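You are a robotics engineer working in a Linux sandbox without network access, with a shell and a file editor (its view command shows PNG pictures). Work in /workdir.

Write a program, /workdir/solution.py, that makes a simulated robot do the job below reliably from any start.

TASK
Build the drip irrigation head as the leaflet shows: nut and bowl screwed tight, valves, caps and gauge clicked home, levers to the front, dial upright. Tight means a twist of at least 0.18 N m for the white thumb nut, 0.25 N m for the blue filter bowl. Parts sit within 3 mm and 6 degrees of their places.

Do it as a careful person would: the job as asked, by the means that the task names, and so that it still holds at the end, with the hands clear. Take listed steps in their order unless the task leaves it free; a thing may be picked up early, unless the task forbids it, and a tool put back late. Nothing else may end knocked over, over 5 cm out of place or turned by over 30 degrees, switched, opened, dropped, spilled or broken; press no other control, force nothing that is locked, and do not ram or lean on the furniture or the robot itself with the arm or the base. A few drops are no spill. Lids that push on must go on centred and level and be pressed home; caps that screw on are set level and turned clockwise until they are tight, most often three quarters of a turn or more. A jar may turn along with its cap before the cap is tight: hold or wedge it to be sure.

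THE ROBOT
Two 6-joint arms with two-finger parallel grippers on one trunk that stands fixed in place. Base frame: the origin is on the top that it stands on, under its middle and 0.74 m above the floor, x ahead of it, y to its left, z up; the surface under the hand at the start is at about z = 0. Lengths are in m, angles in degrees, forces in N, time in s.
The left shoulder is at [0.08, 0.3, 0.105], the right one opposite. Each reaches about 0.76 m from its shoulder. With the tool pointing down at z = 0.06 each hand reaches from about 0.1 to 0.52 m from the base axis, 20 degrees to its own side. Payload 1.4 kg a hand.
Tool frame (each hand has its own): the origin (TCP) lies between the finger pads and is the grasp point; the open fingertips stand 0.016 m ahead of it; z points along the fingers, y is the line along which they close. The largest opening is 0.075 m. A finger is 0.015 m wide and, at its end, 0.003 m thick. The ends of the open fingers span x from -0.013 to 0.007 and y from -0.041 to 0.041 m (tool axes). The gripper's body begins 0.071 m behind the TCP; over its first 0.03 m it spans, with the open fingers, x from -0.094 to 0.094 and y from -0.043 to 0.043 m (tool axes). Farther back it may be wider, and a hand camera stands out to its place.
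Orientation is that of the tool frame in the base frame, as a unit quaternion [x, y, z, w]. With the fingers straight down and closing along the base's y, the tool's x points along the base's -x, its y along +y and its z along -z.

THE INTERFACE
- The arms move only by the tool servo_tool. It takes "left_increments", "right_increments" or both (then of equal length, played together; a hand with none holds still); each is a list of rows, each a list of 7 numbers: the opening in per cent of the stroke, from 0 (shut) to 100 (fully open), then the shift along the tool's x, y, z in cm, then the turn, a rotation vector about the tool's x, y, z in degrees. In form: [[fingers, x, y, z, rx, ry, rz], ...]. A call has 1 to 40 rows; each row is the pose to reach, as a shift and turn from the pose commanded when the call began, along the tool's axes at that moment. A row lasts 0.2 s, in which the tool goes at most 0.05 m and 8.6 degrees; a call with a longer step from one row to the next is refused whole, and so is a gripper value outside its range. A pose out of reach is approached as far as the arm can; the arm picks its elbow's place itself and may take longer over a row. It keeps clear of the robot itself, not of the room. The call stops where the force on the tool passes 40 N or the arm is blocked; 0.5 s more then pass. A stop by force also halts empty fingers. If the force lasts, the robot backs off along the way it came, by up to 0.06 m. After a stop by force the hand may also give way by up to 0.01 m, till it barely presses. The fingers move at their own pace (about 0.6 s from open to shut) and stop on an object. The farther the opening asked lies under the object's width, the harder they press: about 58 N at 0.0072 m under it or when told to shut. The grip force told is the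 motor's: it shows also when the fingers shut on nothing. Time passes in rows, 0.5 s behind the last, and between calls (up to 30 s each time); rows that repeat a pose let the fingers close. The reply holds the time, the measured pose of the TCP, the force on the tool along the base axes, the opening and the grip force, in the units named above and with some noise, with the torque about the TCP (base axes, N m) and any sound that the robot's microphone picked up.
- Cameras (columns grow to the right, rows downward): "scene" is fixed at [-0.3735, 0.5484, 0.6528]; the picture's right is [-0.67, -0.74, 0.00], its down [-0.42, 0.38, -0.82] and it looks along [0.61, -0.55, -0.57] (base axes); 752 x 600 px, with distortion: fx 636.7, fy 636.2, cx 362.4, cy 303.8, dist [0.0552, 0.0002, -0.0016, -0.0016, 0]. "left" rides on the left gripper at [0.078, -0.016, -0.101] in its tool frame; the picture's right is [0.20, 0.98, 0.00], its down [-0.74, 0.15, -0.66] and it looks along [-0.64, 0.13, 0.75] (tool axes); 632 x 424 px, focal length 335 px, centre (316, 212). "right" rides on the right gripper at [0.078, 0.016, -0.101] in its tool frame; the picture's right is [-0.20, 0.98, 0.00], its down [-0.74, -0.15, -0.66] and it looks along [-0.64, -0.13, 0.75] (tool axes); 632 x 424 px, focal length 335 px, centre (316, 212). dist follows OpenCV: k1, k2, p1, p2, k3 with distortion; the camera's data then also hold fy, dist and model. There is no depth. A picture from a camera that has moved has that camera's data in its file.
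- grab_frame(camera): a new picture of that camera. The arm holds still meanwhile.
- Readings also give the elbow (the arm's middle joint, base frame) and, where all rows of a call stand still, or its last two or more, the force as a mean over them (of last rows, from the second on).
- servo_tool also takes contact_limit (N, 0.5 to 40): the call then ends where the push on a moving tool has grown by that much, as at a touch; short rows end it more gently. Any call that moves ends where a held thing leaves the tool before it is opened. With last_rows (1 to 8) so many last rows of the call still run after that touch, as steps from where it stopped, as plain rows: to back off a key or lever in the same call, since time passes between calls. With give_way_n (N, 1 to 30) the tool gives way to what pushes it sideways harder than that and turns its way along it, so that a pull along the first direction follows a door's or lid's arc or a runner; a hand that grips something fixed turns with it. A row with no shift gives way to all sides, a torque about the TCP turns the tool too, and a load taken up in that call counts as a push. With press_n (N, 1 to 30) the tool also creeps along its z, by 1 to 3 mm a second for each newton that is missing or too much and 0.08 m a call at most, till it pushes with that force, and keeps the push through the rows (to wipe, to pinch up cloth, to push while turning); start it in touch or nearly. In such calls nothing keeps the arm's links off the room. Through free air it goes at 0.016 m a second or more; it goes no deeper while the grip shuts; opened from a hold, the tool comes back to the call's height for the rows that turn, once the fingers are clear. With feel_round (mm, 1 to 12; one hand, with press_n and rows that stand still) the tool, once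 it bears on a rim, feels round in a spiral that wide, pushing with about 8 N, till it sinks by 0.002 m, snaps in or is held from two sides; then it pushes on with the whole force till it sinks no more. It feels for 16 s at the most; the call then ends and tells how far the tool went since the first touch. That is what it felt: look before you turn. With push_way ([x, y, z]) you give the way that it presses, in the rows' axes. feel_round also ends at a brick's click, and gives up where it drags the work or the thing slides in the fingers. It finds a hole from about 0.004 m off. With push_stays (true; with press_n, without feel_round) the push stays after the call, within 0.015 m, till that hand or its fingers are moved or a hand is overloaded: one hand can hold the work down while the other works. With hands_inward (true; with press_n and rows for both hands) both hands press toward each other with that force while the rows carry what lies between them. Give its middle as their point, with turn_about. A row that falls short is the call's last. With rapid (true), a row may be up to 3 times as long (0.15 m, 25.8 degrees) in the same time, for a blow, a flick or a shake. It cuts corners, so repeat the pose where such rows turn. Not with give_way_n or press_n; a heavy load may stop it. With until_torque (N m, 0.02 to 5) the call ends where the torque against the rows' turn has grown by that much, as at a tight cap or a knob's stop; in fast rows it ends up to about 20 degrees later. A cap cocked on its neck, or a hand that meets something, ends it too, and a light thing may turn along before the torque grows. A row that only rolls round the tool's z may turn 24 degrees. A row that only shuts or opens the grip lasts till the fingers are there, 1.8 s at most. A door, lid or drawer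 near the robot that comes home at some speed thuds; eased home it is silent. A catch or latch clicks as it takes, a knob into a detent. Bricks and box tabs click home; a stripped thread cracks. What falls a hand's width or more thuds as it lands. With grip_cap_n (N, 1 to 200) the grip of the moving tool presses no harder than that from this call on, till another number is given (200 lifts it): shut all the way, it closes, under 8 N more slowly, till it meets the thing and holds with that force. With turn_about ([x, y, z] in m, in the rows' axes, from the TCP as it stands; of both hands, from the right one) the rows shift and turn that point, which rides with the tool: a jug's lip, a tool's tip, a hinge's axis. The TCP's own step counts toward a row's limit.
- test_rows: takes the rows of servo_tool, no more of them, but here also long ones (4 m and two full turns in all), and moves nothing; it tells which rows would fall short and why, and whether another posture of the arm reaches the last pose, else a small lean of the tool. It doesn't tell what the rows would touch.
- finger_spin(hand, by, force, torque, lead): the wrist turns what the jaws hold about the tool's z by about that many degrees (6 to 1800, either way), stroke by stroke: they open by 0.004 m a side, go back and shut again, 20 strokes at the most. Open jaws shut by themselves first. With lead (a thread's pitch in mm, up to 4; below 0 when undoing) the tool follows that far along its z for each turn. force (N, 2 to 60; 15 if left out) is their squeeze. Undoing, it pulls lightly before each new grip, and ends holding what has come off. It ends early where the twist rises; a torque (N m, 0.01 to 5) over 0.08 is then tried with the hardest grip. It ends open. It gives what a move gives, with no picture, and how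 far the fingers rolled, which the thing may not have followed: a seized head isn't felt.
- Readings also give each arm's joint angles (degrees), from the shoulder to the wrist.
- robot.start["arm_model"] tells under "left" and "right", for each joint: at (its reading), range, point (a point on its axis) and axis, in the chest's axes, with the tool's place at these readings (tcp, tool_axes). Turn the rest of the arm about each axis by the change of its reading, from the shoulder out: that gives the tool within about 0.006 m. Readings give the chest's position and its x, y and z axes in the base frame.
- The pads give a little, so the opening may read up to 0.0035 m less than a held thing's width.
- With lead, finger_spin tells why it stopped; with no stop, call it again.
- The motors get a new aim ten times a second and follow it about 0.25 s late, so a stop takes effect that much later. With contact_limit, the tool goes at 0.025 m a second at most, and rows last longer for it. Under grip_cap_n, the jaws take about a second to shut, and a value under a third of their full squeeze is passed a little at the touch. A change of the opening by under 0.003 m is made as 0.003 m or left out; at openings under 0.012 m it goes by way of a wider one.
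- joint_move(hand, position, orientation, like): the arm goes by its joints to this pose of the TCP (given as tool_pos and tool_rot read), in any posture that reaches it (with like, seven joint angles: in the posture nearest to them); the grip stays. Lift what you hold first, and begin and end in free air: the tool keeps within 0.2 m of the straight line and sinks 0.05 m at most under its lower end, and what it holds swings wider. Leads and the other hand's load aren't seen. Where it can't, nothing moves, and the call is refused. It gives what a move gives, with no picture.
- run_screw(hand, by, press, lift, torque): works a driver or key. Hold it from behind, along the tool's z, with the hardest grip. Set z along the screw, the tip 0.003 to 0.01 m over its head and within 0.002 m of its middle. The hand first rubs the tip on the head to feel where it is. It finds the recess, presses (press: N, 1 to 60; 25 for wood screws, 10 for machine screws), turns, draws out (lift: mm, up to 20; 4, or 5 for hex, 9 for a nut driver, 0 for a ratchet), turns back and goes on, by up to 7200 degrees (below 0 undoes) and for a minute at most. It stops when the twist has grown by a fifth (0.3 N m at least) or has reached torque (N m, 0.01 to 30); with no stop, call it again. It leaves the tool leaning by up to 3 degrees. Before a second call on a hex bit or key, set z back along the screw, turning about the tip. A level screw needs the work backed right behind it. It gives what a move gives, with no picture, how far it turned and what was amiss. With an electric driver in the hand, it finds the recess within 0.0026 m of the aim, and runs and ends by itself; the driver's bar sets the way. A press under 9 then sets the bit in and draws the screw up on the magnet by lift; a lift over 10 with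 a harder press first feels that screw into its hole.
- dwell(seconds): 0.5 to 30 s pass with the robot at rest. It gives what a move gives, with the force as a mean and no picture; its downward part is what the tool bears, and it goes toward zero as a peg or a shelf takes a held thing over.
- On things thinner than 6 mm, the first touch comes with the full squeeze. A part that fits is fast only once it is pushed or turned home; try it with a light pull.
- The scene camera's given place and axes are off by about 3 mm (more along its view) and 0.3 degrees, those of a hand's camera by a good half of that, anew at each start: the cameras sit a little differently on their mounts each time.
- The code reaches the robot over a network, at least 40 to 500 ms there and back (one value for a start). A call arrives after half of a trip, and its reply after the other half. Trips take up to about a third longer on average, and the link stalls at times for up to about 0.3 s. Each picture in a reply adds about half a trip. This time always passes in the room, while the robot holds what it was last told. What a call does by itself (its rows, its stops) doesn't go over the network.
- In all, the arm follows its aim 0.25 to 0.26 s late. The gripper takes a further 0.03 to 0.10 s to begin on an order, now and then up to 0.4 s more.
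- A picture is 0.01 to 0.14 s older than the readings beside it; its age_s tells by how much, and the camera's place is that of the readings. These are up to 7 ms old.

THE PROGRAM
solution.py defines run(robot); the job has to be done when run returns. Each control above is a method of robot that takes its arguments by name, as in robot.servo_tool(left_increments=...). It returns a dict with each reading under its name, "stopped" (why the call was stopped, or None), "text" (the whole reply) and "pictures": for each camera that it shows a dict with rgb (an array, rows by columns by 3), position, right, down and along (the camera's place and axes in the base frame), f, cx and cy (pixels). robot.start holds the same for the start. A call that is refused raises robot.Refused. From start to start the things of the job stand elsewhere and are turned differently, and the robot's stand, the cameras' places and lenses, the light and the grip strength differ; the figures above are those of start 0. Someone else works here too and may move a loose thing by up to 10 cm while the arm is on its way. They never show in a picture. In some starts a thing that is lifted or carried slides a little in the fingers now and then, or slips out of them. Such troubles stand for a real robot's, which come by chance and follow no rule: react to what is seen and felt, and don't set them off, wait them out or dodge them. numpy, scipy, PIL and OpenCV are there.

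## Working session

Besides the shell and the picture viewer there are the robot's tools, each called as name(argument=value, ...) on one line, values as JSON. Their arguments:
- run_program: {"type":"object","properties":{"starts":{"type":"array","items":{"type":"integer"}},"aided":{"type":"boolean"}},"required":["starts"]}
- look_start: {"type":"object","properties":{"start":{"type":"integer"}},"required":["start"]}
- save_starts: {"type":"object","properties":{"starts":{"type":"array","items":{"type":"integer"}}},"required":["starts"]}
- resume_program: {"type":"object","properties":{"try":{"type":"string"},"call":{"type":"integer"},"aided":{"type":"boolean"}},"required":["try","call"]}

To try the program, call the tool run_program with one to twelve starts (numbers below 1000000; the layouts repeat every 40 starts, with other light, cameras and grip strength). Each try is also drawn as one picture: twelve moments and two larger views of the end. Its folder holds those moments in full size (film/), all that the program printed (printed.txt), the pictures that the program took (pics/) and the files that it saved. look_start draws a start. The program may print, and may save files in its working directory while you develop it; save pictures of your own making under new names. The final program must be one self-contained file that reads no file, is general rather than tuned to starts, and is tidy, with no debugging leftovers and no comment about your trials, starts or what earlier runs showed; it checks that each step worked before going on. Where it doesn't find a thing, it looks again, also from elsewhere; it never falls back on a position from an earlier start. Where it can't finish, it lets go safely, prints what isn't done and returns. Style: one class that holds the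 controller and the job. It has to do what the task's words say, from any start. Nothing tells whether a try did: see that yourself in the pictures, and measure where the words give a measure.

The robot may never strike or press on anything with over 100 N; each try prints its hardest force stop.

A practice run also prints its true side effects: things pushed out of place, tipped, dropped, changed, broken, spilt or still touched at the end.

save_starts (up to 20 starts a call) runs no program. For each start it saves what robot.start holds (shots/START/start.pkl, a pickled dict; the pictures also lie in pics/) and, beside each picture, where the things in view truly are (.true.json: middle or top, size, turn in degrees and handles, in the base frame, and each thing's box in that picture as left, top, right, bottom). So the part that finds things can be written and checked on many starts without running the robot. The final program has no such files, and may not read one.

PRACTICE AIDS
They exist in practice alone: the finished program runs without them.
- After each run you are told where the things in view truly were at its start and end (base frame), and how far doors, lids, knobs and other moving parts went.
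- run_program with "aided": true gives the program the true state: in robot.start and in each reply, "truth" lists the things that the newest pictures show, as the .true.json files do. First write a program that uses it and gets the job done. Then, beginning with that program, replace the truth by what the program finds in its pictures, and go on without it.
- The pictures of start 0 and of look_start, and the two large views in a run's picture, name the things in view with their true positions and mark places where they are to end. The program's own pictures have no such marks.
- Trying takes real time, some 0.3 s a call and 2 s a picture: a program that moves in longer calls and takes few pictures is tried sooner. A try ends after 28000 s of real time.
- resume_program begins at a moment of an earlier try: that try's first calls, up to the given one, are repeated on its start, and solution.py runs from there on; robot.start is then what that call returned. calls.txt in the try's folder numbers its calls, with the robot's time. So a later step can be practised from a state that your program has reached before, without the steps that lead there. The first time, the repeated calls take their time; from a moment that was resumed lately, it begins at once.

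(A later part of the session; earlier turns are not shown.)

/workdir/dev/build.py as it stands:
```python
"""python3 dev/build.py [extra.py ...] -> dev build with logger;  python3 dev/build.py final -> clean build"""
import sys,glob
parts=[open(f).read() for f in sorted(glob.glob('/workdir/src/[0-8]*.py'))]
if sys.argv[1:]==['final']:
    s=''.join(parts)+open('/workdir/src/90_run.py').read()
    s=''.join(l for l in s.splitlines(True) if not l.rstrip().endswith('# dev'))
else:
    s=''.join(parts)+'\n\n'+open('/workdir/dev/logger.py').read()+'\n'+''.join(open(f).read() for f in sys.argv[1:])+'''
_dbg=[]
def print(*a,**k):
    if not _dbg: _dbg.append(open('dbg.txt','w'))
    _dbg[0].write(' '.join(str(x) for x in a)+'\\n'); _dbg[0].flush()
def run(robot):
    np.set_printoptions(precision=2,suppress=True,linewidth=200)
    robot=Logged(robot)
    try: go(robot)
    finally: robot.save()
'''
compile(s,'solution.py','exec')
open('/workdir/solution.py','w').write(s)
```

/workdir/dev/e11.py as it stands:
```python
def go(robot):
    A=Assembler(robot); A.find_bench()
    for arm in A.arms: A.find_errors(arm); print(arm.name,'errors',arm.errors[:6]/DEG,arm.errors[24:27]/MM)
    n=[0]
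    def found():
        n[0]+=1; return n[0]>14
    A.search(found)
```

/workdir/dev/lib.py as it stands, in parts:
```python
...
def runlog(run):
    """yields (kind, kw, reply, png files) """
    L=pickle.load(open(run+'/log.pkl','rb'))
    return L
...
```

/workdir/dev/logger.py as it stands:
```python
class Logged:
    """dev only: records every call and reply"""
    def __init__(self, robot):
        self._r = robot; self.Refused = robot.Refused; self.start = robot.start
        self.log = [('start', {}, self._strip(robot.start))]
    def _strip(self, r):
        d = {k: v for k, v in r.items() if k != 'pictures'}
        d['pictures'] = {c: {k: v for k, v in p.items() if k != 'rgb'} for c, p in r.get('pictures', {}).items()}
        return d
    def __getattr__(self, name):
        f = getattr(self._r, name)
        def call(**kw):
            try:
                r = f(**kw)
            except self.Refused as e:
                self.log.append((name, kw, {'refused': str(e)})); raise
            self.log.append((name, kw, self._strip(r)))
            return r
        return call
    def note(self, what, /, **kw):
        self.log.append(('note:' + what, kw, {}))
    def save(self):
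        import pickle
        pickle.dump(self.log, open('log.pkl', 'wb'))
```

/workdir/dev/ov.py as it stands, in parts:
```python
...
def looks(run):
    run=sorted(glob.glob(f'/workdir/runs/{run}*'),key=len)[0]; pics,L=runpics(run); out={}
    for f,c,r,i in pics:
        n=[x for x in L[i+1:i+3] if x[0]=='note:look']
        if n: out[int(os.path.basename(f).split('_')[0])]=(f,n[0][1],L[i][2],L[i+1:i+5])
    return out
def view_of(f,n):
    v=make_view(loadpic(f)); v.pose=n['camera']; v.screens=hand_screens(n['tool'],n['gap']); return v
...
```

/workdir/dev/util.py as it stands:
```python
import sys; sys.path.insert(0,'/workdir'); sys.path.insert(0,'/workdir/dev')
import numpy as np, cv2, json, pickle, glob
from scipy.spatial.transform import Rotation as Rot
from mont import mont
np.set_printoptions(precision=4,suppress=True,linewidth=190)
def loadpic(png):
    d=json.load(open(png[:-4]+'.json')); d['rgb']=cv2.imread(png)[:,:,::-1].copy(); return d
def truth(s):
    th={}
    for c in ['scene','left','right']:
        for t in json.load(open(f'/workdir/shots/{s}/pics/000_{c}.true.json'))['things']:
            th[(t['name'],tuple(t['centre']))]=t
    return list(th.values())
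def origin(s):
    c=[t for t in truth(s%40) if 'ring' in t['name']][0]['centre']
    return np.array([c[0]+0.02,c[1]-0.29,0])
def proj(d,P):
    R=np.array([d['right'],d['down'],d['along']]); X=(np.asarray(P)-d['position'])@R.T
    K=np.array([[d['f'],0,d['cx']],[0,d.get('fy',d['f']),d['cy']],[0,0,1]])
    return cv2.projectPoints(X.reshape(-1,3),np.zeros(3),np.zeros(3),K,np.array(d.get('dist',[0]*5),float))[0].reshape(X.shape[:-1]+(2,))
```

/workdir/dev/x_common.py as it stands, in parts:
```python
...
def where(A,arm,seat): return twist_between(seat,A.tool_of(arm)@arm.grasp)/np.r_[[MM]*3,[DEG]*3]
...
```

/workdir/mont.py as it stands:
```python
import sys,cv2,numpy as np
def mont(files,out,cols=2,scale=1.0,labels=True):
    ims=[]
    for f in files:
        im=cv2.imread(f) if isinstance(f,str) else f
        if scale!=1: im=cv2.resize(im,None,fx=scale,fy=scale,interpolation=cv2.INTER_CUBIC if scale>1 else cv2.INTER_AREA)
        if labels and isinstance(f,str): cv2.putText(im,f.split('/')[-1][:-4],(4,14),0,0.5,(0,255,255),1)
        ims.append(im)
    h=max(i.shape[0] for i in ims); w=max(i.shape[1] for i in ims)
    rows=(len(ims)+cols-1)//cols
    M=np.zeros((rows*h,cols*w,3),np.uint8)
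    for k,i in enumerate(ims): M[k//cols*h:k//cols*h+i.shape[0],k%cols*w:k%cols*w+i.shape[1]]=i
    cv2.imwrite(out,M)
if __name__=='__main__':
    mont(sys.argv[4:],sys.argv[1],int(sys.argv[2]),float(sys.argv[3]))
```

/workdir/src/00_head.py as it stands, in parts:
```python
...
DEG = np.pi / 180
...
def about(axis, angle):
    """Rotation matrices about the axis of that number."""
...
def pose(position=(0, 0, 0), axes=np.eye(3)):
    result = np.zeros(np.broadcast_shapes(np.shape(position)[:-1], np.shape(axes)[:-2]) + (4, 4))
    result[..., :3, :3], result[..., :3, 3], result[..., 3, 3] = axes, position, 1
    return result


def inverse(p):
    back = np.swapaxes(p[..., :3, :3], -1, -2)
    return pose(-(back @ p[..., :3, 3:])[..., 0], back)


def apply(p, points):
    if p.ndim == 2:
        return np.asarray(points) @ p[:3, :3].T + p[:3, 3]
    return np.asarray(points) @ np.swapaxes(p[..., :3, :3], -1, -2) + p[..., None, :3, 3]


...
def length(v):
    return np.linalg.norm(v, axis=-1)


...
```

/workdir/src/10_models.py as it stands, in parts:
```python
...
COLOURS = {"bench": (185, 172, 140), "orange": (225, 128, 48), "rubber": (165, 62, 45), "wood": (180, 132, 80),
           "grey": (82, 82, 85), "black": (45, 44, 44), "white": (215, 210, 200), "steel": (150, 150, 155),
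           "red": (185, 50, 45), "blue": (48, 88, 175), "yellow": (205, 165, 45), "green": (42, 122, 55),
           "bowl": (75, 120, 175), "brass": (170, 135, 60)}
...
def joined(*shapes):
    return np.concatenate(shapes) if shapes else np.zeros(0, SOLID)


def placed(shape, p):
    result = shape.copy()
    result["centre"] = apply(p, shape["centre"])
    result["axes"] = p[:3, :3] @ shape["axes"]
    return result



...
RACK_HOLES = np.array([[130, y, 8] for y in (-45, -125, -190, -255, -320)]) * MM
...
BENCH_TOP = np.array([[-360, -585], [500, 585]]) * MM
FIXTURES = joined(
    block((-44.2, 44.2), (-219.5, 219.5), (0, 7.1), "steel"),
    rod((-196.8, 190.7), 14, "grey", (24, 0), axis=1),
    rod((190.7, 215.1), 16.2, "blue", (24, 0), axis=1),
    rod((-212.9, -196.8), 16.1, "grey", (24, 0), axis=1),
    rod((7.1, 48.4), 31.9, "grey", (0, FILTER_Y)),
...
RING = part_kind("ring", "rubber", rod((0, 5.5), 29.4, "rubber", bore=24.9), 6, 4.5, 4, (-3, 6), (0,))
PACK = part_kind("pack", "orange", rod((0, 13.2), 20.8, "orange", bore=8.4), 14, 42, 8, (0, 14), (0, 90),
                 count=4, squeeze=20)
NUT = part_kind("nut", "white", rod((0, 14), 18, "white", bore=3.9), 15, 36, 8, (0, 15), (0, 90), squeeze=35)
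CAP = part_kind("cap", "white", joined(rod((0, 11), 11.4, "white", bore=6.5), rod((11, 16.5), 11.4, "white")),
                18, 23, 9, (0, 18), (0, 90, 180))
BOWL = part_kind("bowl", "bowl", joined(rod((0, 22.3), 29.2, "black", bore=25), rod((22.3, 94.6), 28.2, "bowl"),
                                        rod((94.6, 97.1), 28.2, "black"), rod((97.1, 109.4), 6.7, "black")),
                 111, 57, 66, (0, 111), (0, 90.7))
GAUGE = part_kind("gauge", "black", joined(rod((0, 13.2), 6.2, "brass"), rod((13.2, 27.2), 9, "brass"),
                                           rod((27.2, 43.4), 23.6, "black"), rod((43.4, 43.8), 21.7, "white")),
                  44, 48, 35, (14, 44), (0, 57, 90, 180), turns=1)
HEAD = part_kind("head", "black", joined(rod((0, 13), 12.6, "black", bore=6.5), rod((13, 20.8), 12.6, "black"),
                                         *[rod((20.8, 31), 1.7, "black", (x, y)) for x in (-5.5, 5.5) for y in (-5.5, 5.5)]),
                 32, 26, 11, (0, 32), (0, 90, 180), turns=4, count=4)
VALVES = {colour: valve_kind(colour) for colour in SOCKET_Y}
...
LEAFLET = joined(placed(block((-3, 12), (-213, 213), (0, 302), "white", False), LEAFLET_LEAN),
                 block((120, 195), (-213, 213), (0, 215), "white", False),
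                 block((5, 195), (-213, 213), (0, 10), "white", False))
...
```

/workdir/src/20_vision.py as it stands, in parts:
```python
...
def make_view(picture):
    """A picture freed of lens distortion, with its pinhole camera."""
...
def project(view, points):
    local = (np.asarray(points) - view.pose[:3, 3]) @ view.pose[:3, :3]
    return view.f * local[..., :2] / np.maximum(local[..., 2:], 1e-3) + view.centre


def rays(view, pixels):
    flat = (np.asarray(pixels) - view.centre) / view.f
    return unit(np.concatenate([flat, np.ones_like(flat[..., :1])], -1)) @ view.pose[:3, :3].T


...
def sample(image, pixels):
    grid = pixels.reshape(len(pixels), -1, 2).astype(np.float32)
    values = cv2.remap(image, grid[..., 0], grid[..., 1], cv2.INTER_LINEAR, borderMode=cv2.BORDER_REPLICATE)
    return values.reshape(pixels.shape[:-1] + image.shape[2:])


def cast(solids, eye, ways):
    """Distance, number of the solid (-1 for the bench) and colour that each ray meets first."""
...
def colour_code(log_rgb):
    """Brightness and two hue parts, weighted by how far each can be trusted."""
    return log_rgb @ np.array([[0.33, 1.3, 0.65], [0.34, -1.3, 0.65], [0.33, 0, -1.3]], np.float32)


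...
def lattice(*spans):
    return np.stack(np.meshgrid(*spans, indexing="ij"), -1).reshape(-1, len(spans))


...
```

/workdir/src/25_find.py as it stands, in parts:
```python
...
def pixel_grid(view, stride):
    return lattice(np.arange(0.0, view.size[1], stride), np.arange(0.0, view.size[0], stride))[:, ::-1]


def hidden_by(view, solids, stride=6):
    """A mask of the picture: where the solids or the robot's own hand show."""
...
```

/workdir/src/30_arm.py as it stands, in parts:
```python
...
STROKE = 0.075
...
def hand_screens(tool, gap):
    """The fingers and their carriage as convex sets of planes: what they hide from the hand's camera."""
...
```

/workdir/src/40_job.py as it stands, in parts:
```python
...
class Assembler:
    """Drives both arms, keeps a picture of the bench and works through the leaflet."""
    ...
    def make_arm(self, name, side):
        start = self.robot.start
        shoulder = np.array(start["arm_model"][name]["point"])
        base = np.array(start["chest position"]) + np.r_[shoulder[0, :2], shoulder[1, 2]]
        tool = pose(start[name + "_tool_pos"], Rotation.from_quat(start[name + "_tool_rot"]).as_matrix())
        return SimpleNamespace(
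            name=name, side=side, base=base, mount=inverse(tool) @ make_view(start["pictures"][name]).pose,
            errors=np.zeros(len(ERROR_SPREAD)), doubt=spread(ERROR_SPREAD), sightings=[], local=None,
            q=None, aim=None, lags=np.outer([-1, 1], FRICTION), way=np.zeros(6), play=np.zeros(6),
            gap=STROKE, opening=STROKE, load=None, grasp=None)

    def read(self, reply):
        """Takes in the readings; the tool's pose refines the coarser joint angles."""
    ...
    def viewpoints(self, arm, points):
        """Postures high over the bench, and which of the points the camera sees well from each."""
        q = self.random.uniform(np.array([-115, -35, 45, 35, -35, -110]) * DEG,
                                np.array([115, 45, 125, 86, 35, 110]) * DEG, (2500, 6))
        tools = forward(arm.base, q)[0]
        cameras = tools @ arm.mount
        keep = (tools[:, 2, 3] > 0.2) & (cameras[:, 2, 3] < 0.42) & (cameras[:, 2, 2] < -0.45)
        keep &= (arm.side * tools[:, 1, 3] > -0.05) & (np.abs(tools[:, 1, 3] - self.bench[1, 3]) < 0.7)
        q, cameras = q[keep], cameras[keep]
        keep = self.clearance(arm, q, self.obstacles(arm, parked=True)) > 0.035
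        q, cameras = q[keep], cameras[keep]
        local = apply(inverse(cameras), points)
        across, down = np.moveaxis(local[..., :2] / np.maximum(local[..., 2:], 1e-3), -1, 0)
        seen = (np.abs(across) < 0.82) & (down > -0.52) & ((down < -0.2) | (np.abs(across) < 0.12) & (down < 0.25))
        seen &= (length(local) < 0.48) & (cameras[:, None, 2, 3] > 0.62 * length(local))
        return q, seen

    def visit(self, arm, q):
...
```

```bash
cd /workdir; sed -i 's/self.obstacles(arm, parked=True)) > 0.035/self.obstacles(arm, parked=True)) > 0.03/' src/40_job.py
cat > dev/t.py <<'E'
from lib import *
import time
class R:
    def note(self,*a,**k): pass
r=R(); r.start=pickle.load(open('/workdir/shots/15/start.pkl','rb'))
A=Assembler(r); A.bench=pose(origin(15)); A.leaflet=placed(LEAFLET,pose([0.55,0,0]))
for arm in A.arms:
    t=time.time(); marks = apply(A.bench, np.vstack([lattice([0], np.arange(-0.2, 0.31, 0.04), [0.03]), RACK_HOLES]))
    q,seen=A.viewpoints(arm,marks); print(len(q),np.sort(seen.sum(1))[-20:],time.time()-t)
E
cd dev; OMP_NUM_THREADS=1 python3 t.py; cd ..; python3 dev/build.py dev/e11.py
```

```text
155 [3 3 3 3 4 4 4 4 5 5 5 5 5 5 5 6 6 6 7 7] 0.01112675666809082
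95 [ 3  3  3  3  3  4  4  4  4  5  5  5  5  6  6  6  7  7  9 10] 0.006360769271850586
```

```bash
cd /workdir; sed -i 's/(2500, 6))/(12000, 6))/' src/40_job.py; cd dev; OMP_NUM_THREADS=1 python3 t.py; cd ..; python3 dev/build.py dev/e11.py; python3 -c "
import cv2
cv2.imwrite('/tmp/a.png',cv2.resize(cv2.imread('shots/15/pics/000_left.png'),None,fx=0.7,fy=0.7))"
```

```text
835 [6 6 6 6 6 6 6 6 6 7 7 7 7 7 7 7 8 8 8 9] 0.03175067901611328
443 [6 6 6 6 6 6 6 7 7 7 7 7 7 7 7 7 7 8 8 8] 0.024574756622314453
```

View /tmp/a.png

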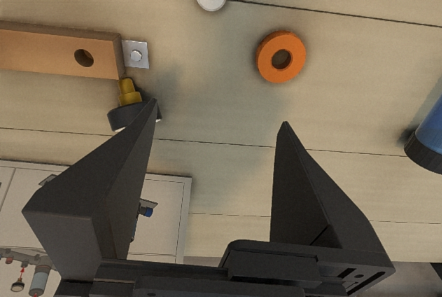

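```bash
cd /workdir; python3 - <<'E'
s=open('src/40_job.py').read()
s=s.replace('''        return SimpleNamespace(
            name=name, side=side, base=base, mount=inverse(tool) @ make_view(start["pictures"][name]).pose,
''','''        view = make_view(start["pictures"][name])
        view.screens = hand_screens(tool, STROKE)
        view.window = cv2.erode(np.uint8(~hidden_by(view, joined())), np.ones((41, 41)), borderValue=0)
        return SimpleNamespace(
            name=name, side=side, base=base, mount=inverse(tool) @ view.pose, first_view=view,
''')
s=s.replace('''        across, down = np.moveaxis(local[..., :2] / np.maximum(local[..., 2:], 1e-3), -1, 0)
        seen = (np.abs(across) < 0.82) & (down > -0.52) & ((down < -0.2) | (np.abs(across) < 0.12) & (down < 0.25))
        seen &= (length(local) < 0.48) & (cameras[:, None, 2, 3] > 0.62 * length(local))
        return q, seen
''','''        view = arm.first_view
        seen = sample(view.window, project(view, apply(view.pose, local))) > 0
        return q, seen & (length(local) < 0.48) & (cameras[:, None, 2, 3] > 0.58 * length(local))
''')
open('src/40_job.py','w').write(s)
E
cd dev; OMP_NUM_THREADS=1 python3 t.py; cd ..; python3 dev/build.py dev/e11.py
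```

```text
835 [ 8  8  8  8  9  9  9  9  9  9 10 10 10 10 10 10 11 11 12 12] 0.02915215492248535
443 [ 7  7  7  7  7  7  7  7  7  8  8  8  8  8  8  8  9  9 10 12] 0.022719860076904297
```

run_program(starts=[15,27,10,19,4,39], aided=true)

```text
start 15: the program ran to its end; ended at 114 s after 51 calls; force stops 0; side effects: none; picture: runs/022_start15/film.png
truly, at the start (base frame, m): red sealing ring middle [0.25, 0.52, 0.015], turned -90.0 degrees; orange filter pack middle [0.489, 0.688, 0.007], turned -79.0 degrees; orange filter pack middle [0.162, 0.281, 0.007], turned 175.0 degrees; orange filter pack middle [0.388, 0.349, 0.007], turned -31.0 degrees; orange filter pack middle [0.128, 0.423, 0.007], turned -158.0 degrees; white thumb nut middle [0.31, 0.64, 0.008], turned 107.0 degrees; blue filter bowl middle [0.416, 0.541, 0.029], turned -175.0 degrees; small white cap middle [0.345, 0.284, 0.009], turned -96.0 degrees; pressure gauge middle [0.441, 0.216, 0.017], turned 113.0 degrees; red valve middle [0.392, -0.025, 0.042], turned -90.0 degrees; black outlet head middle [0.134, -0.017, 0.013], turned 25.0 degrees; blue valve middle [0.392, 0.105, 0.042], turned -90.0 degrees; black outlet head middle [0.179, -0.108, 0.016], turned -83.0 degrees; yellow valve middle [0.392, -0.09, 0.042], turned -90.0 degrees; black outlet head middle [0.198, -0.028, 0.016], turned -95.0 degrees; green valve middle [0.392, 0.04, 0.042], turned -90.0 degrees
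truly, at the end (base frame, m): red sealing ring middle [0.25, 0.52, 0.015], turned -90.0 degrees; orange filter pack middle [0.489, 0.688, 0.007], turned -79.0 degrees; orange filter pack middle [0.162, 0.281, 0.007], turned 175.0 degrees; orange filter pack middle [0.388, 0.349, 0.007], turned -31.0 degrees; orange filter pack middle [0.128, 0.423, 0.007], turned -158.0 degrees; white thumb nut middle [0.31, 0.64, 0.008], turned 107.0 degrees; blue filter bowl middle [0.416, 0.541, 0.029], turned -175.0 degrees; pressure gauge middle [0.441, 0.216, 0.017], turned 113.0 degrees; red valve middle [0.392, -0.025, 0.042], turned -90.0 degrees; black outlet head middle [0.134, -0.017, 0.013], turned 25.0 degrees; blue valve middle [0.392, 0.105, 0.042], turned -90.0 degrees; black outlet head middle [0.179, -0.108, 0.016], turned -83.0 degrees; black outlet head middle [0.198, -0.028, 0.016], turned -95.0 degrees; green valve middle [0.392, 0.04, 0.042], turned -90.0 degrees; black outlet head middle [0.289, -0.13, 0.013], turned -123.0 degrees

start 27: the program ran to its end; ended at 94 s after 53 calls; force stops 0; side effects: none; picture: runs/022_start27/film.png
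truly, at the start (base frame, m): red sealing ring middle [0.25, 0.32, 0.015], turned -90.0 degrees; orange filter pack middle [0.498, -0.054, 0.007], turned 46.0 degrees; orange filter pack middle [0.346, 0.505, 0.007], turned -150.0 degrees; orange filter pack middle [0.197, 0.429, 0.007], turned 113.0 degrees; orange filter pack middle [0.583, 0.396, 0.007], turned 33.0 degrees; white thumb nut middle [0.342, 0.372, 0.008], turned -55.0 degrees; blue filter bowl middle [0.451, 0.306, 0.029], turned -22.0 degrees; small white cap middle [0.402, 0.175, 0.009], turned -109.0 degrees; pressure gauge middle [0.384, 0.062, 0.022], turned -143.0 degrees; red valve middle [0.392, -0.225, 0.042], turned -90.0 degrees; black outlet head middle [0.166, -0.14, 0.016], turned -85.0 degrees; blue valve middle [0.392, -0.095, 0.042], turned -90.0 degrees; black outlet head middle [0.112, -0.184, 0.016], turned -70.0 degrees; yellow valve middle [0.392, -0.29, 0.042], turned -90.0 degrees; green valve middle [0.345, -0.157, 0.01], turned -84.0 degrees; black outlet head middle [0.226, -0.315, 0.016], turned -68.0 degrees
truly, at the end (base frame, m): red sealing ring middle [0.25, 0.32, 0.015], turned -90.0 degrees; orange filter pack middle [0.498, -0.054, 0.007], turned 46.0 degrees; orange filter pack middle [0.346, 0.505, 0.007], turned -150.0 degrees; orange filter pack middle [0.197, 0.429, 0.007], turned 113.0 degrees; orange filter pack middle [0.583, 0.396, 0.007], turned 33.0 degrees; white thumb nut middle [0.342, 0.372, 0.008], turned -55.0 degrees; blue filter bowl middle [0.451, 0.306, 0.029], turned -22.0 degrees; small white cap middle [0.402, 0.175, 0.009], turned -109.0 degrees; pressure gauge middle [0.384, 0.062, 0.022], turned -143.0 degrees; red valve middle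 [0.392, -0.225, 0.042], turned -90.0 degrees; black outlet head middle [0.166, -0.14, 0.016], turned -85.0 degrees; blue valve middle [0.392, -0.095, 0.042], turned -90.0 degrees; black outlet head middle [0.112, -0.184, 0.016], turned -70.0 degrees; yellow valve middle [0.392, -0.29, 0.042], turned -90.0 degrees; green valve middle [0.345, -0.157, 0.01], turned -84.0 degrees; black outlet head middle [0.226, -0.315, 0.016], turned -68.0 degrees

start 10: the program ran to its end; ended at 114 s after 52 calls; force stops 0; side effects: none; picture: runs/022_start10/film.png
truly, at the start (base frame, m): red sealing ring middle [0.25, 0.12, 0.015], turned -90.0 degrees; orange filter pack middle [0.434, -0.035, 0.007], turned 10.0 degrees; orange filter pack middle [0.124, 0.1, 0.007], turned 125.0 degrees; orange filter pack middle [0.502, -0.005, 0.007], turned -30.0 degrees; orange filter pack middle [0.241, 0.3, 0.007], turned 175.0 degrees; white thumb nut middle [0.242, 0.223, 0.008], turned -20.0 degrees; blue filter bowl middle [0.476, 0.143, 0.029], turned 149.0 degrees; small white cap middle [0.356, -0.068, 0.009], turned -15.0 degrees; pressure gauge middle [0.385, -0.1, 0.022], turned -140.0 degrees; red valve middle [0.392, -0.425, 0.042], turned -90.0 degrees; black outlet head middle [0.24, -0.43, 0.016], turned -108.0 degrees; blue valve middle [0.392, -0.295, 0.042], turned -90.0 degrees; black outlet head middle [0.154, -0.422, 0.013], turned 37.0 degrees; yellow valve middle [0.392, -0.49, 0.042], turned -90.0 degrees; black outlet head middle [0.187, -0.337, 0.016], turned -106.0 degrees; green valve middle [0.392, -0.36, 0.042], turned -90.0 degrees
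truly, at the end (base frame, m): red sealing ring middle [0.25, 0.12, 0.015], turned -90.0 degrees; orange filter pack middle [0.434, -0.035, 0.007], turned 10.0 degrees; orange filter pack middle [0.124, 0.1, 0.007], turned 125.0 degrees; orange filter pack middle [0.502, -0.005, 0.007], turned -30.0 degrees; orange filter pack middle [0.241, 0.3, 0.007], turned 175.0 degrees; white thumb nut middle [0.242, 0.223, 0.008], turned -20.0 degrees; blue filter bowl middle [0.476, 0.143, 0.029], turned 149.0 degrees; small white cap middle [0.356, -0.068, 0.009], turned -15.0 degrees; pressure gauge middle [0.385, -0.1, 0.022], turned -140.0 degrees; red valve middle [0.392, -0.425, 0.042], turned -90.0 degrees; black outlet head middle [0.24, -0.43, 0.016], turned -108.0 degrees; blue valve middle [0.392, -0.295, 0.042], turned -90.0 degrees; black outlet head middle [0.154, -0.422, 0.013], turned 37.0 degrees; yellow valve middle [0.392, -0.49, 0.042], turned -90.0 degrees; black outlet head middle [0.187, -0.337, 0.016], turned -106.0 degrees; green valve middle [0.392, -0.36, 0.042], turned -90.0 degrees

start 19: the program ran to its end; ended at 95 s after 51 calls; force stops 0; side effects: none; picture: runs/022_start19/film.png
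truly, at the start (base frame, m): red sealing ring middle [0.25, 0.52, 0.015], turned -90.0 degrees; orange filter pack middle [0.573, 0.539, 0.007], turned 173.0 degrees; orange filter pack middle [0.436, 0.336, 0.007], turned -159.0 degrees; orange filter pack middle [0.325, 0.636, 0.007], turned -85.0 degrees; blue filter bowl middle [0.426, 0.47, 0.056], turned -112.0 degrees; small white cap middle [0.359, 0.287, 0.009], turned 63.0 degrees; pressure gauge middle [0.374, 0.228, 0.017], turned 85.0 degrees; red valve middle [0.392, -0.025, 0.042], turned -90.0 degrees; black outlet head middle [0.099, 0.021, 0.016], turned -104.0 degrees; blue valve middle [0.392, 0.105, 0.042], turned -90.0 degrees; black outlet head middle [0.214, -0.094, 0.013], turned 17.0 degrees; yellow valve middle [0.337, -0.116, 0.01], turned -72.0 degrees; black outlet head middle [0.331, -0.045, 0.016], turned -122.0 degrees; green valve middle [0.392, 0.04, 0.042], turned -90.0 degrees; black outlet head middle [0.251, -0.036, 0.016], turned -101.0 degrees; drip manifold middle [0.27, 0.23, 0.07], turned -90.0 degrees
truly, at the end (base frame, m): red sealing ring middle [0.25, 0.52, 0.015], turned -90.0 degrees; orange filter pack middle [0.573, 0.539, 0.007], turned 173.0 degrees; orange filter pack middle [0.436, 0.336, 0.007], turned -159.0 degrees; orange filter pack middle [0.325, 0.636, 0.007], turned -85.0 degrees; blue filter bowl middle [0.426, 0.47, 0.056], turned -112.0 degrees; small white cap middle [0.359, 0.287, 0.009], turned 63.0 degrees; pressure gauge middle [0.374, 0.228, 0.017], turned 85.0 degrees; red valve middle [0.392, -0.025, 0.042], turned -90.0 degrees; black outlet head middle [0.099, 0.021, 0.016], turned -104.0 degrees; blue valve middle [0.392, 0.105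, 0.042], turned -90.0 degrees; black outlet head middle [0.214, -0.094, 0.013], turned 17.0 degrees; yellow valve middle [0.337, -0.116, 0.01], turned -72.0 degrees; green valve middle [0.392, 0.04, 0.042], turned -90.0 degrees; drip manifold middle [0.27, 0.23, 0.07], turned -90.0 degrees

start 4: the program ran to its end; ended at 92 s after 53 calls; force stops 0; side effects: none; picture: runs/022_start4/film.png
truly, at the start (base frame, m): red sealing ring middle [0.25, 0.22, 0.015], turned -90.0 degrees; orange filter pack middle [0.127, 0.158, 0.007], turned -79.0 degrees; orange filter pack middle [0.165, 0.0, 0.007], turned 5.0 degrees; orange filter pack middle [0.48, -0.088, 0.007], turned 102.0 degrees; orange filter pack middle [0.081, 0.006, 0.007], turned 175.0 degrees; white thumb nut middle [0.329, 0.253, 0.008], turned -165.0 degrees; blue filter bowl middle [0.51, 0.308, 0.029], turned 145.0 degrees; pressure gauge middle [0.398, -0.037, 0.024], turned -1.0 degrees; red valve middle [0.392, -0.325, 0.042], turned -90.0 degrees; black outlet head middle [0.154, -0.358, 0.016], turned -115.0 degrees; blue valve middle [0.392, -0.195, 0.042], turned -90.0 degrees; black outlet head middle [0.253, -0.457, 0.016], turned -69.0 degrees; yellow valve middle [0.392, -0.39, 0.042], turned -90.0 degrees; black outlet head middle [0.301, -0.335, 0.016], turned -72.0 degrees; green valve middle [0.392, -0.26, 0.042], turned -90.0 degrees; black outlet head middle [0.331, -0.393, 0.016], turned -61.0 degrees
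truly, at the end (base frame, m): orange filter pack middle [0.127, 0.158, 0.007], turned -79.0 degrees; orange filter pack middle [0.165, 0.0, 0.007], turned 5.0 degrees; orange filter pack middle [0.48, -0.088, 0.007], turned 102.0 degrees; white thumb nut middle [0.329, 0.253, 0.008], turned -165.0 degrees; blue filter bowl middle [0.51, 0.308, 0.029], turned 145.0 degrees; red valve middle [0.392, -0.325, 0.042], turned -90.0 degrees; black outlet head middle [0.154, -0.358, 0.016], turned -115.0 degrees; blue valve middle [0.392, -0.195, 0.042], turned -90.0 degrees; black outlet head middle [0.253, -0.457, 0.016], turned -69.0 degrees; yellow valve middle [0.392, -0.39, 0.042], turned -90.0 degrees; black outlet head middle [0.301, -0.335, 0.016], turned -72.0 degrees; green valve middle [0.392, -0.26, 0.042], turned -90.0 degrees; black outlet head middle [0.331, -0.393, 0.016], turned -61.0 degrees; drip manifold middle [0.27, -0.07, 0.07], turned -90.0 degrees

start 39: the program ran to its end; ended at 98 s after 53 calls; force stops 0; side effects: none; picture: runs/022_start39/film.png
truly, at the start (base frame, m): red sealing ring middle [0.25, 0.32, 0.015], turned -90.0 degrees; orange filter pack middle [0.194, 0.446, 0.007], turned -63.0 degrees; orange filter pack middle [0.092, 0.067, 0.007], turned -126.0 degrees; orange filter pack middle [0.452, 0.136, 0.007], turned -49.0 degrees; orange filter pack middle [0.177, 0.273, 0.007], turned -87.0 degrees; white thumb nut middle [0.29, 0.428, 0.008], turned 154.0 degrees; blue filter bowl middle [0.441, 0.36, 0.029], turned 37.0 degrees; small white cap middle [0.384, 0.098, 0.009], turned 141.0 degrees; pressure gauge middle [0.4, -0.015, 0.03], turned -90.0 degrees; red valve middle [0.392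, -0.225, 0.042], turned -90.0 degrees; black outlet head middle [0.187, -0.212, 0.013], turned -12.0 degrees; black outlet head middle [0.253, -0.268, 0.016], turned -117.0 degrees; yellow valve middle [0.392, -0.29, 0.042], turned -90.0 degrees; black outlet head middle [0.303, -0.243, 0.016], turned -84.0 degrees; green valve middle [0.392, -0.16, 0.042], turned -90.0 degrees; black outlet head middle [0.239, -0.321, 0.016], turned -98.0 degrees
truly, at the end (base frame, m): red sealing ring middle [0.25, 0.32, 0.015], turned -90.0 degrees; orange filter pack middle [0.194, 0.446, 0.007], turned -63.0 degrees; orange filter pack middle [0.452, 0.136, 0.007], turned -49.0 degrees; orange filter pack middle [0.177, 0.273, 0.007], turned -87.0 degrees; white thumb nut middle [0.29, 0.428, 0.008], turned 154.0 degrees; blue filter bowl middle [0.441, 0.36, 0.029], turned 37.0 degrees; small white cap middle [0.384, 0.098, 0.009], turned 141.0 degrees; pressure gauge middle [0.4, -0.015, 0.03], turned -90.0 degrees; red valve middle [0.392, -0.225, 0.042], turned -90.0 degrees; black outlet head middle [0.187, -0.212, 0.013], turned -12.0 degrees; blue valve middle [0.392, -0.095, 0.042], turned -90.0 degrees; yellow valve middle [0.392, -0.29, 0.042], turned -90.0 degrees; black outlet head middle [0.303, -0.243, 0.016], turned -84.0 degrees; green valve middle [0.392, -0.16, 0.042], turned -90.0 degrees; leaflet middle [0.644, 0.07, 0.133], turned -83.0 degrees
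```

```bash
cd /workdir; cat runs/022_start15/dbg.txt; grep -h -c look runs/022*/dbg.txt; cd dev; OMP_NUM_THREADS=1 python3 ov.py /tmp/a.png 5 0.45 022_start15:$(python3 -c "
from ov import *
print(','.join(str(k) for k in list(looks('022_start15'))[:20]))")
```

```text
bench 0.66 500 leaflet 0.29 [0.58 0.05] 7.0
  look left score 0.77 n 716 reach 66 surprise 0.6 moved [ 4.4 -0.7  0.7  3.8 -1.3 -4. ]
  look left score 0.80 n 484 reach 26 surprise 1.3 moved [ 0.2  0.8 -0.3  0.6  0.2 -0.3]
  look left score 0.69 n 437 reach 20 surprise 1.0 moved [-2.1 -1.6 -1.8  0.3  0.4 -0.3]
  look left score 0.74 n 494 reach 17 surprise 0.5 moved [-1.4 -1.5 -0.3 -0.1  0.1 -0. ]
left errors [-0.61  0.18  0.15  0.18 -2.    4.34] [ 4.06 -6.54  1.6 ]
  look right score 0.77 n 643 reach 66 surprise 1.5 moved [  5.7 -14.6  -6.2  -4.7   0.3   2.7]
  look right score 0.80 n 371 reach 22 surprise 0.9 moved [ 1.4 -2.2 -1.1 -0.2  0.3 -0.1]
  look right score 0.60 n 258 reach 19 surprise 1.4 moved [ 2.8  1.3  3.4  0.1  0.1 -0. ]
  look right score 0.79 n 606 reach 12 surprise 1.2 moved [ 1.6  0.5 -0.8 -0.1  0.1 -0.2]
right errors [ 0.2  -0.2   0.48  3.01  1.42 -2.73] [14.75 -2.81  0.7 ]
  look right score 0.75 n 416 reach 9 surprise 1.2 moved [-0.7  1.4  0.7  0.1  0.   0.2]
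  look right score 0.67 n 267 reach 8 surprise 2.0 moved [-0.7  2.1  0.3  0.3  0.2  0.2]
  look left score 0.72 n 317 reach 8 surprise 0.8 moved [-1.  -0.3 -0.3 -0.   0.1 -0. ]
  look left score 0.41 n 119 reach 10 surprise 0.7 moved [-0.  0. -0.  0.  0.  0.]
  look left score 0.75 n 645 reach 6 surprise 1.1 moved [-0.3  0.8 -0.5  0.   0.1  0.2]
  look left score 0.77 n 135 reach 9 surprise 0.8 moved [ 1.2 -0.4  0.1 -0.1 -0.1  0.1]
  look left score 0.69 n 151 reach 10 surprise 0.9 moved [ 0.2  1.1 -0.9  0.1 -0.2  0.1]
  look left score 0.00 n 0 reach 9 surprise 0.0 moved [ 0. -0. -0.  0.  0.  0.]
  look left score 0.52 n 140 reach 7 surprise 1.2 moved [ 0.1 -1.   0.7 -0.  -0.1 -0. ]
  look left score 0.00 n 0 reach 7 surprise 0.0 moved [-0.  0. -0.  0.  0.  0.]
  look left score 0.71 n 475 reach 7 surprise 0.4 moved [-0.3  0.1 -0.2 -0.  -0.  -0. ]
  look left score 0.80 n 104 reach 6 surprise 0.9 moved [ 0.5 -0.1 -0.3 -0.1 -0.   0.1]
  look left score 0.79 n 349 reach 6 surprise 0.7 moved [-0.2  0.1  0.2 -0.1 -0.1 -0. ]
  look left score 0.00 n 0 reach 8 surprise 0.0 moved [ 0.  0. -0.  0.  0.  0.]
22
22
22
22
22
22
```

View /tmp/a.png

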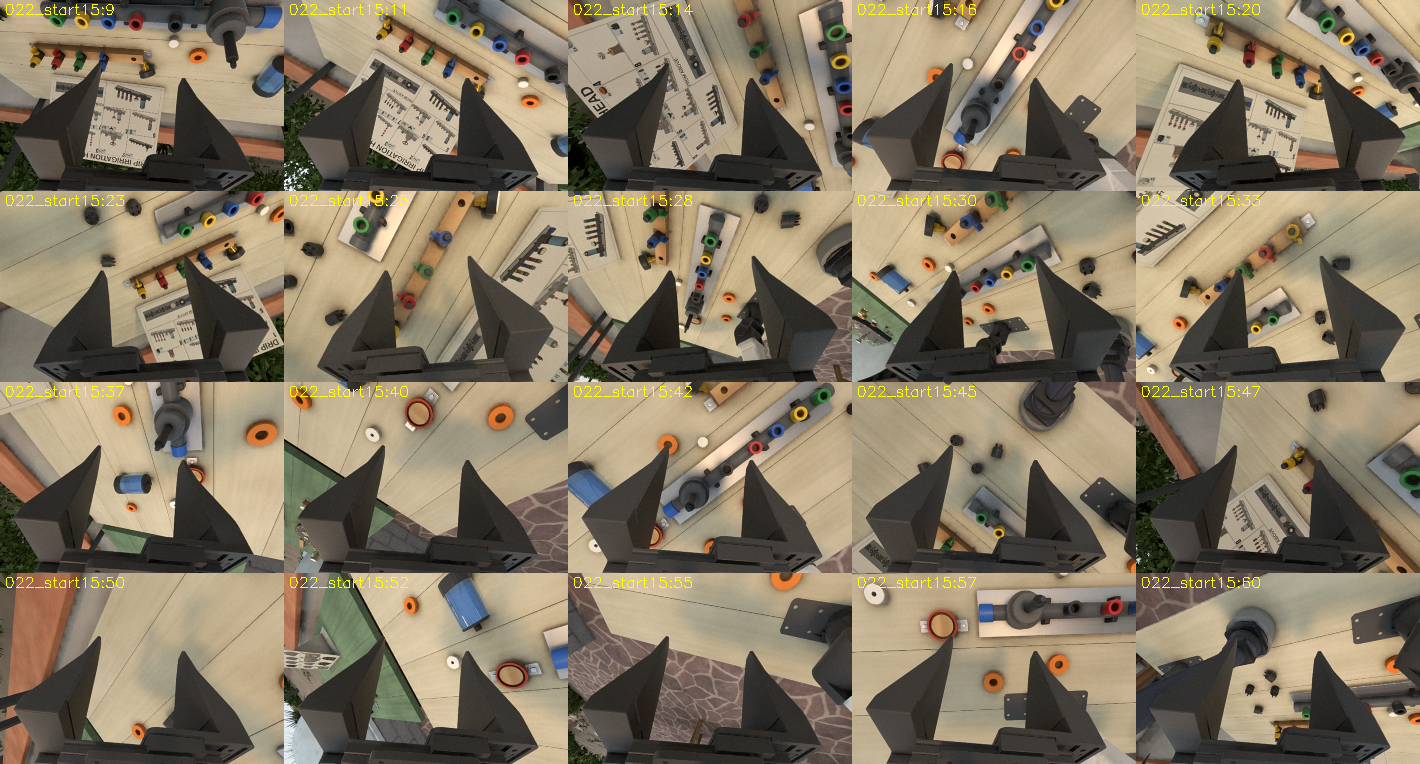

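```bash
cd /workdir; cat > dev/data.py <<'E'
from ov import *
KIND_OF={'ring':RING,'pack':PACK,'nut':NUT,'cap':CAP,'bowl':BOWL,'gauge':GAUGE,'head':HEAD}
def kind_of(t):
    w=t['name'].split(); return VALVES[w[0]] if w[-1]=='valve' else KIND_OF.get(w[-1])
def true_pose(t,k):
    c=np.array(t['centre'],float)
    if t['tilt']==0:
        c[2]=t['foot_top_z'][0]
        if 'valve' in k.name: c[0]+=0.008
        return pose(c,about(2,(t['yaw']+90)*DEG))
    return pose(c,about(2,t['yaw']*DEG)@about(1,t['tilt']*DEG))@pose([0,0,-k.height/2])
def all_truth(run,s):
    """start truth, merged over the pictures"""
    L=runlog(sorted(glob.glob(f'/workdir/runs/{run}*'),key=len)[0]); T={}
    for t in truth(s%40)+[t for n,kw,r in L for t in (r.get('truth') or [])]:
        if kind_of(t): T.setdefault((t['name'],tuple(np.round(np.array(t['centre'])[:2]/0.02))),t)
    out=[]
    for t in T.values():
        if not any(u['name']==t['name'] and length(np.array(u['centre'])-t['centre'])<0.012 for u in out): out.append(t)
    return out
def views_of(run):
    for p,(f,n,r,after) in looks(run).items():
        v=view_of(f,n); v.robot=n['robot']; v.anchored=n['anchored']; v.n=n; v.no=p; v.truth=r.get('truth'); yield v
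RUNS=[(os.path.basename(r),int(r.split('start')[1])) for r in sorted(glob.glob('/workdir/runs/02[2-3]_*'))]
E
cat > dev/t.py <<'E'
from data import *
S={}
for run,s in RUNS:
    T=all_truth(run,s); print(run,len(T))
    for v in views_of(run):
        if not v.anchored: continue
        M=v.n['bench']@pose(-origin(s))
        sol=joined(placed(FIXTURES,v.n['bench']),*[placed(kind_of(t).shape,M@true_pose(t,kind_of(t))) for t in T if t['tilt']==0 or kind_of(t) in (BOWL,HEAD)])
        px=pixel_grid(v,2); w=rays(v,px); d,which,col=cast(sol,v.pose[:3,3],w)
        hid=hidden_by(v,joined(v.robot,v.n['leaflet']))[::2,::2].ravel()
        P=apply(inverse(v.n['bench']),v.pose[:3,3]+d[:,None]*w); ok=~hid&((P[:,:2]>BENCH_TOP[0])&(P[:,:2]<BENCH_TOP[1])).all(1)&(d<0.5)
        code=colour_code(np.log(v.image+12))[::2,::2].reshape(-1,3); typ=np.median(code[ok&(which<0)],0)
        names=list(COLOURS); cid=np.where(which<0,0,np.array([[tuple(c) for c in COLOURS.values()].index(tuple(c)) for c in sol['colour'].astype(int)])[which])
        for i,nm in enumerate(names):
            m=cv2.erode((ok&(cid==i)).reshape(212,316).astype(np.uint8),np.ones((3,3))).ravel()>0
            if m.sum()>10: S.setdefault(nm,[]).append((code[m]-typ)[np.random.permutation(m.sum())[:300]])
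        S.setdefault('typ'+run,[]).append(typ[None])
np.set_printoptions(precision=2)
for nm,c in S.items():
    c=np.vstack(c); print('%-16s'%nm,*[np.percentile(c[:,k],[3,16,50,84,97]) for k in range(3)], colour_code(np.log(np.array(COLOURS[nm])+12.)-np.log(np.array(COLOURS['bench'])+12.)) if nm in COLOURS else '')
pickle.dump({k:np.vstack(v) for k,v in S.items()},open('/tmp/col.pkl','wb'))
E
cd dev; time OMP_NUM_THREADS=1 python3 t.py
```

```text
022_start10 17
022_start15 17
022_start19 17
022_start27 17
022_start39 17
022_start4 17
bench            [-0.38 -0.14  0.    0.07  0.13] [-0.08 -0.03 -0.    0.02  0.05] [-0.12 -0.05 -0.    0.04  0.08] [0. 0. 0.]
rubber           [-1.4  -0.95 -0.7  -0.55 -0.46] [0.71 0.8  0.87 0.93 1.07] [0.31 0.37 0.46 0.54 0.69] [-0.67  1.04  0.61]
wood             [-1.09 -0.87 -0.32 -0.17 -0.08] [0.13 0.19 0.23 0.27 0.31] [0.18 0.27 0.34 0.39 0.48] [-0.26  0.29  0.48]
grey             [-1.3  -0.96 -0.73 -0.54 -0.41] [-0.18 -0.13 -0.08 -0.04  0.  ] [-0.39 -0.32 -0.25 -0.19 -0.12] [-0.62 -0.09 -0.33]
black            [-1.64 -1.4  -1.19 -0.92 -0.69] [-0.17 -0.12 -0.06 -0.01  0.09] [-0.37 -0.3  -0.2  -0.11  0.05] [-1.14 -0.07 -0.28]
white            [-0.61 -0.21  0.26  0.34  0.42] [-0.1  -0.07 -0.05 -0.01  0.04] [-0.24 -0.19 -0.16 -0.1  -0.02] [ 0.22 -0.06 -0.22]
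steel            [-0.64 -0.33 -0.07  0.17  0.35] [-0.19 -0.12 -0.05 -0.01  0.03] [-0.41 -0.32 -0.21 -0.14 -0.06] [-0.08 -0.09 -0.33]
red              [-1.93 -1.27 -0.9  -0.51 -0.32] [0.77 0.94 1.1  1.25 1.51] [0.23 0.34 0.44 0.58 0.71] [-0.69  1.41  0.57]
blue             [-1.71 -0.95 -0.63 -0.42 -0.27] [-0.74 -0.67 -0.57 -0.43 -0.27] [-1.32 -1.23 -1.14 -1.   -0.81] [-0.53 -0.75 -1.44]
typ022_start10   [4.82 4.86 4.94 4.98 5.01] [0.16 0.17 0.18 0.2  0.21] [0.35 0.37 0.39 0.41 0.43] 
orange           [-1.39 -0.78 -0.38 -0.31 -0.25] [0.55 0.59 0.63 0.67 0.76] [0.84 0.93 1.04 1.16 1.29] [-0.34  0.6   1.15]
yellow           [-1.59 -1.   -0.58 -0.18 -0.  ] [0.1  0.15 0.19 0.24 0.33] [0.81 1.02 1.24 1.5  1.73] [-0.3   0.18  1.31]
green            [-1.97 -1.24 -0.9  -0.58 -0.3 ] [-1.11 -0.96 -0.84 -0.68 -0.48] [-0.18 -0.1  -0.    0.08  0.18] [-0.81 -1.27  0.02]
bowl             [-0.76 -0.67 -0.46 -0.33 -0.28] [-0.55 -0.48 -0.41 -0.26 -0.07] [-0.95 -0.88 -0.76 -0.55 -0.19] [-0.31 -0.63 -1.02]
typ022_start15   [4.89 4.98 5.04 5.08 5.11] [0.09 0.11 0.12 0.13 0.14] [0.27 0.29 0.32 0.35 0.36] 
typ022_start19   [4.93 5.02 5.12 5.19 5.21] [0.1  0.11 0.12 0.15 0.16] [0.24 0.25 0.27 0.3  0.32] 
typ022_start27   [4.96 5.02 5.08 5.14 5.18] [0.15 0.15 0.17 0.19 0.19] [0.28 0.29 0.31 0.35 0.35] 
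typ022_start39   [4.87 4.9  4.97 5.08 5.08] [0.11 0.12 0.13 0.15 0.16] [0.29 0.3  0.32 0.33 0.34] 
typ022_start4    [4.93 4.95 4.98 5.02 5.04] [0.12 0.13 0.14 0.18 0.18] [0.26 0.29 0.31 0.35 0.36] 
real	0m9.441s
user	0m8.161s
sys	0m1.341s
```

```bash
cd /workdir; cat > dev/t.py <<'E'
from util import *
S=pickle.load(open('/tmp/col.pkl','rb'))
np.set_printoptions(precision=2)
for nm in ('bench','white','wood','black','grey'):
    c=S[nm]; print(nm)
    for lo in (-1.8,-1.4,-1.0,-0.8,-0.6,-0.4,-0.2,0,0.15,0.3):
        hi=lo+(0.4 if lo<-1.1 else 0.2 if lo<0 else 0.15); m=(c[:,0]>lo)&(c[:,0]<hi)
        if m.sum()>20: print('  ',lo,m.sum(),np.percentile(c[m,1],[10,50,90]),np.percentile(c[m,2],[10,50,90]))
E
cd dev; python3 t.py
```

```text
bench
   -1.4 103 [-0.1  -0.05  0.09] [-0.27 -0.15  0.12]
   -1.0 84 [-0.12 -0.04  0.18] [-0.27 -0.07  0.65]
   -0.8 137 [-0.07 -0.    0.15] [-0.13 -0.03  0.34]
   -0.6 471 [-0.08 -0.03  0.07] [-0.14 -0.05  0.12]
   -0.4 2134 [-0.08 -0.01  0.06] [-0.12 -0.04  0.09]
   -0.2 11644 [-0.06 -0.    0.03] [-0.09 -0.    0.05]
   0 15137 [-0.02  0.    0.02] [-0.03  0.    0.03]
   0.15 573 [-0.01  0.    0.03] [-0.02 -0.    0.05]
white
   -1.4 26 [-0.01  0.05  0.1 ] [-0.07  0.03  0.1 ]
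   -1.0 42 [-0.01  0.04  0.08] [-0.13 -0.02  0.08]
   -0.8 190 [-0.04  0.02  0.06] [-0.14 -0.04  0.06]
   -0.6 573 [-0.02  0.01  0.04] [-0.11 -0.05 -0.  ]
   -0.4 438 [-0.04 -0.    0.03] [-0.14 -0.08 -0.03]
   -0.2 299 [-0.07 -0.03  0.02] [-0.2  -0.13 -0.07]
   0 623 [-0.1  -0.05 -0.02] [-0.24 -0.18 -0.12]
   0.15 3549 [-0.08 -0.05 -0.03] [-0.21 -0.16 -0.13]
   0.3 1981 [-0.08 -0.05 -0.02] [-0.2  -0.17 -0.13]
wood
   -1.8 154 [0.23 0.36 0.5 ] [0.35 0.59 0.88]
   -1.4 1411 [0.16 0.24 0.35] [0.22 0.37 0.55]
   -1.0 4012 [0.18 0.24 0.29] [0.26 0.36 0.45]
   -0.8 2009 [0.16 0.24 0.3 ] [0.2  0.36 0.47]
   -0.6 2652 [0.14 0.24 0.28] [0.18 0.33 0.41]
   -0.4 9900 [0.17 0.24 0.27] [0.23 0.34 0.39]
   -0.2 5558 [0.19 0.22 0.25] [0.29 0.34 0.38]
   0 172 [0.18 0.2  0.24] [0.27 0.34 0.4 ]
black
   -1.8 4016 [-0.16 -0.08  0.09] [-0.35 -0.23  0.03]
   -1.4 15098 [-0.14 -0.07 -0.  ] [-0.32 -0.2  -0.09]
   -1.0 4721 [-0.11 -0.06  0.01] [-0.3  -0.21 -0.1 ]
   -0.8 1338 [-0.07 -0.01  0.04] [-0.23 -0.14 -0.04]
   -0.6 222 [-0.07 -0.    0.06] [-0.17 -0.12  0.04]
   -0.4 54 [-0.08  0.03  0.08] [-0.15  0.02  0.09]
   -0.2 45 [0.01 0.04 0.07] [0.01 0.04 0.08]
grey
   -1.8 336 [-0.14 -0.07  0.01] [-0.33 -0.23 -0.1 ]
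   -1.4 3168 [-0.16 -0.1  -0.04] [-0.36 -0.27 -0.18]
   -1.0 6632 [-0.17 -0.1  -0.05] [-0.37 -0.28 -0.19]
   -0.8 10863 [-0.14 -0.08 -0.04] [-0.34 -0.25 -0.18]
   -0.6 6567 [-0.1  -0.06 -0.02] [-0.27 -0.22 -0.15]
   -0.4 692 [-0.08 -0.04  0.01] [-0.24 -0.18 -0.12]
   -0.2 27 [-0.05 -0.03  0.  ] [-0.21 -0.18 -0.11]
```

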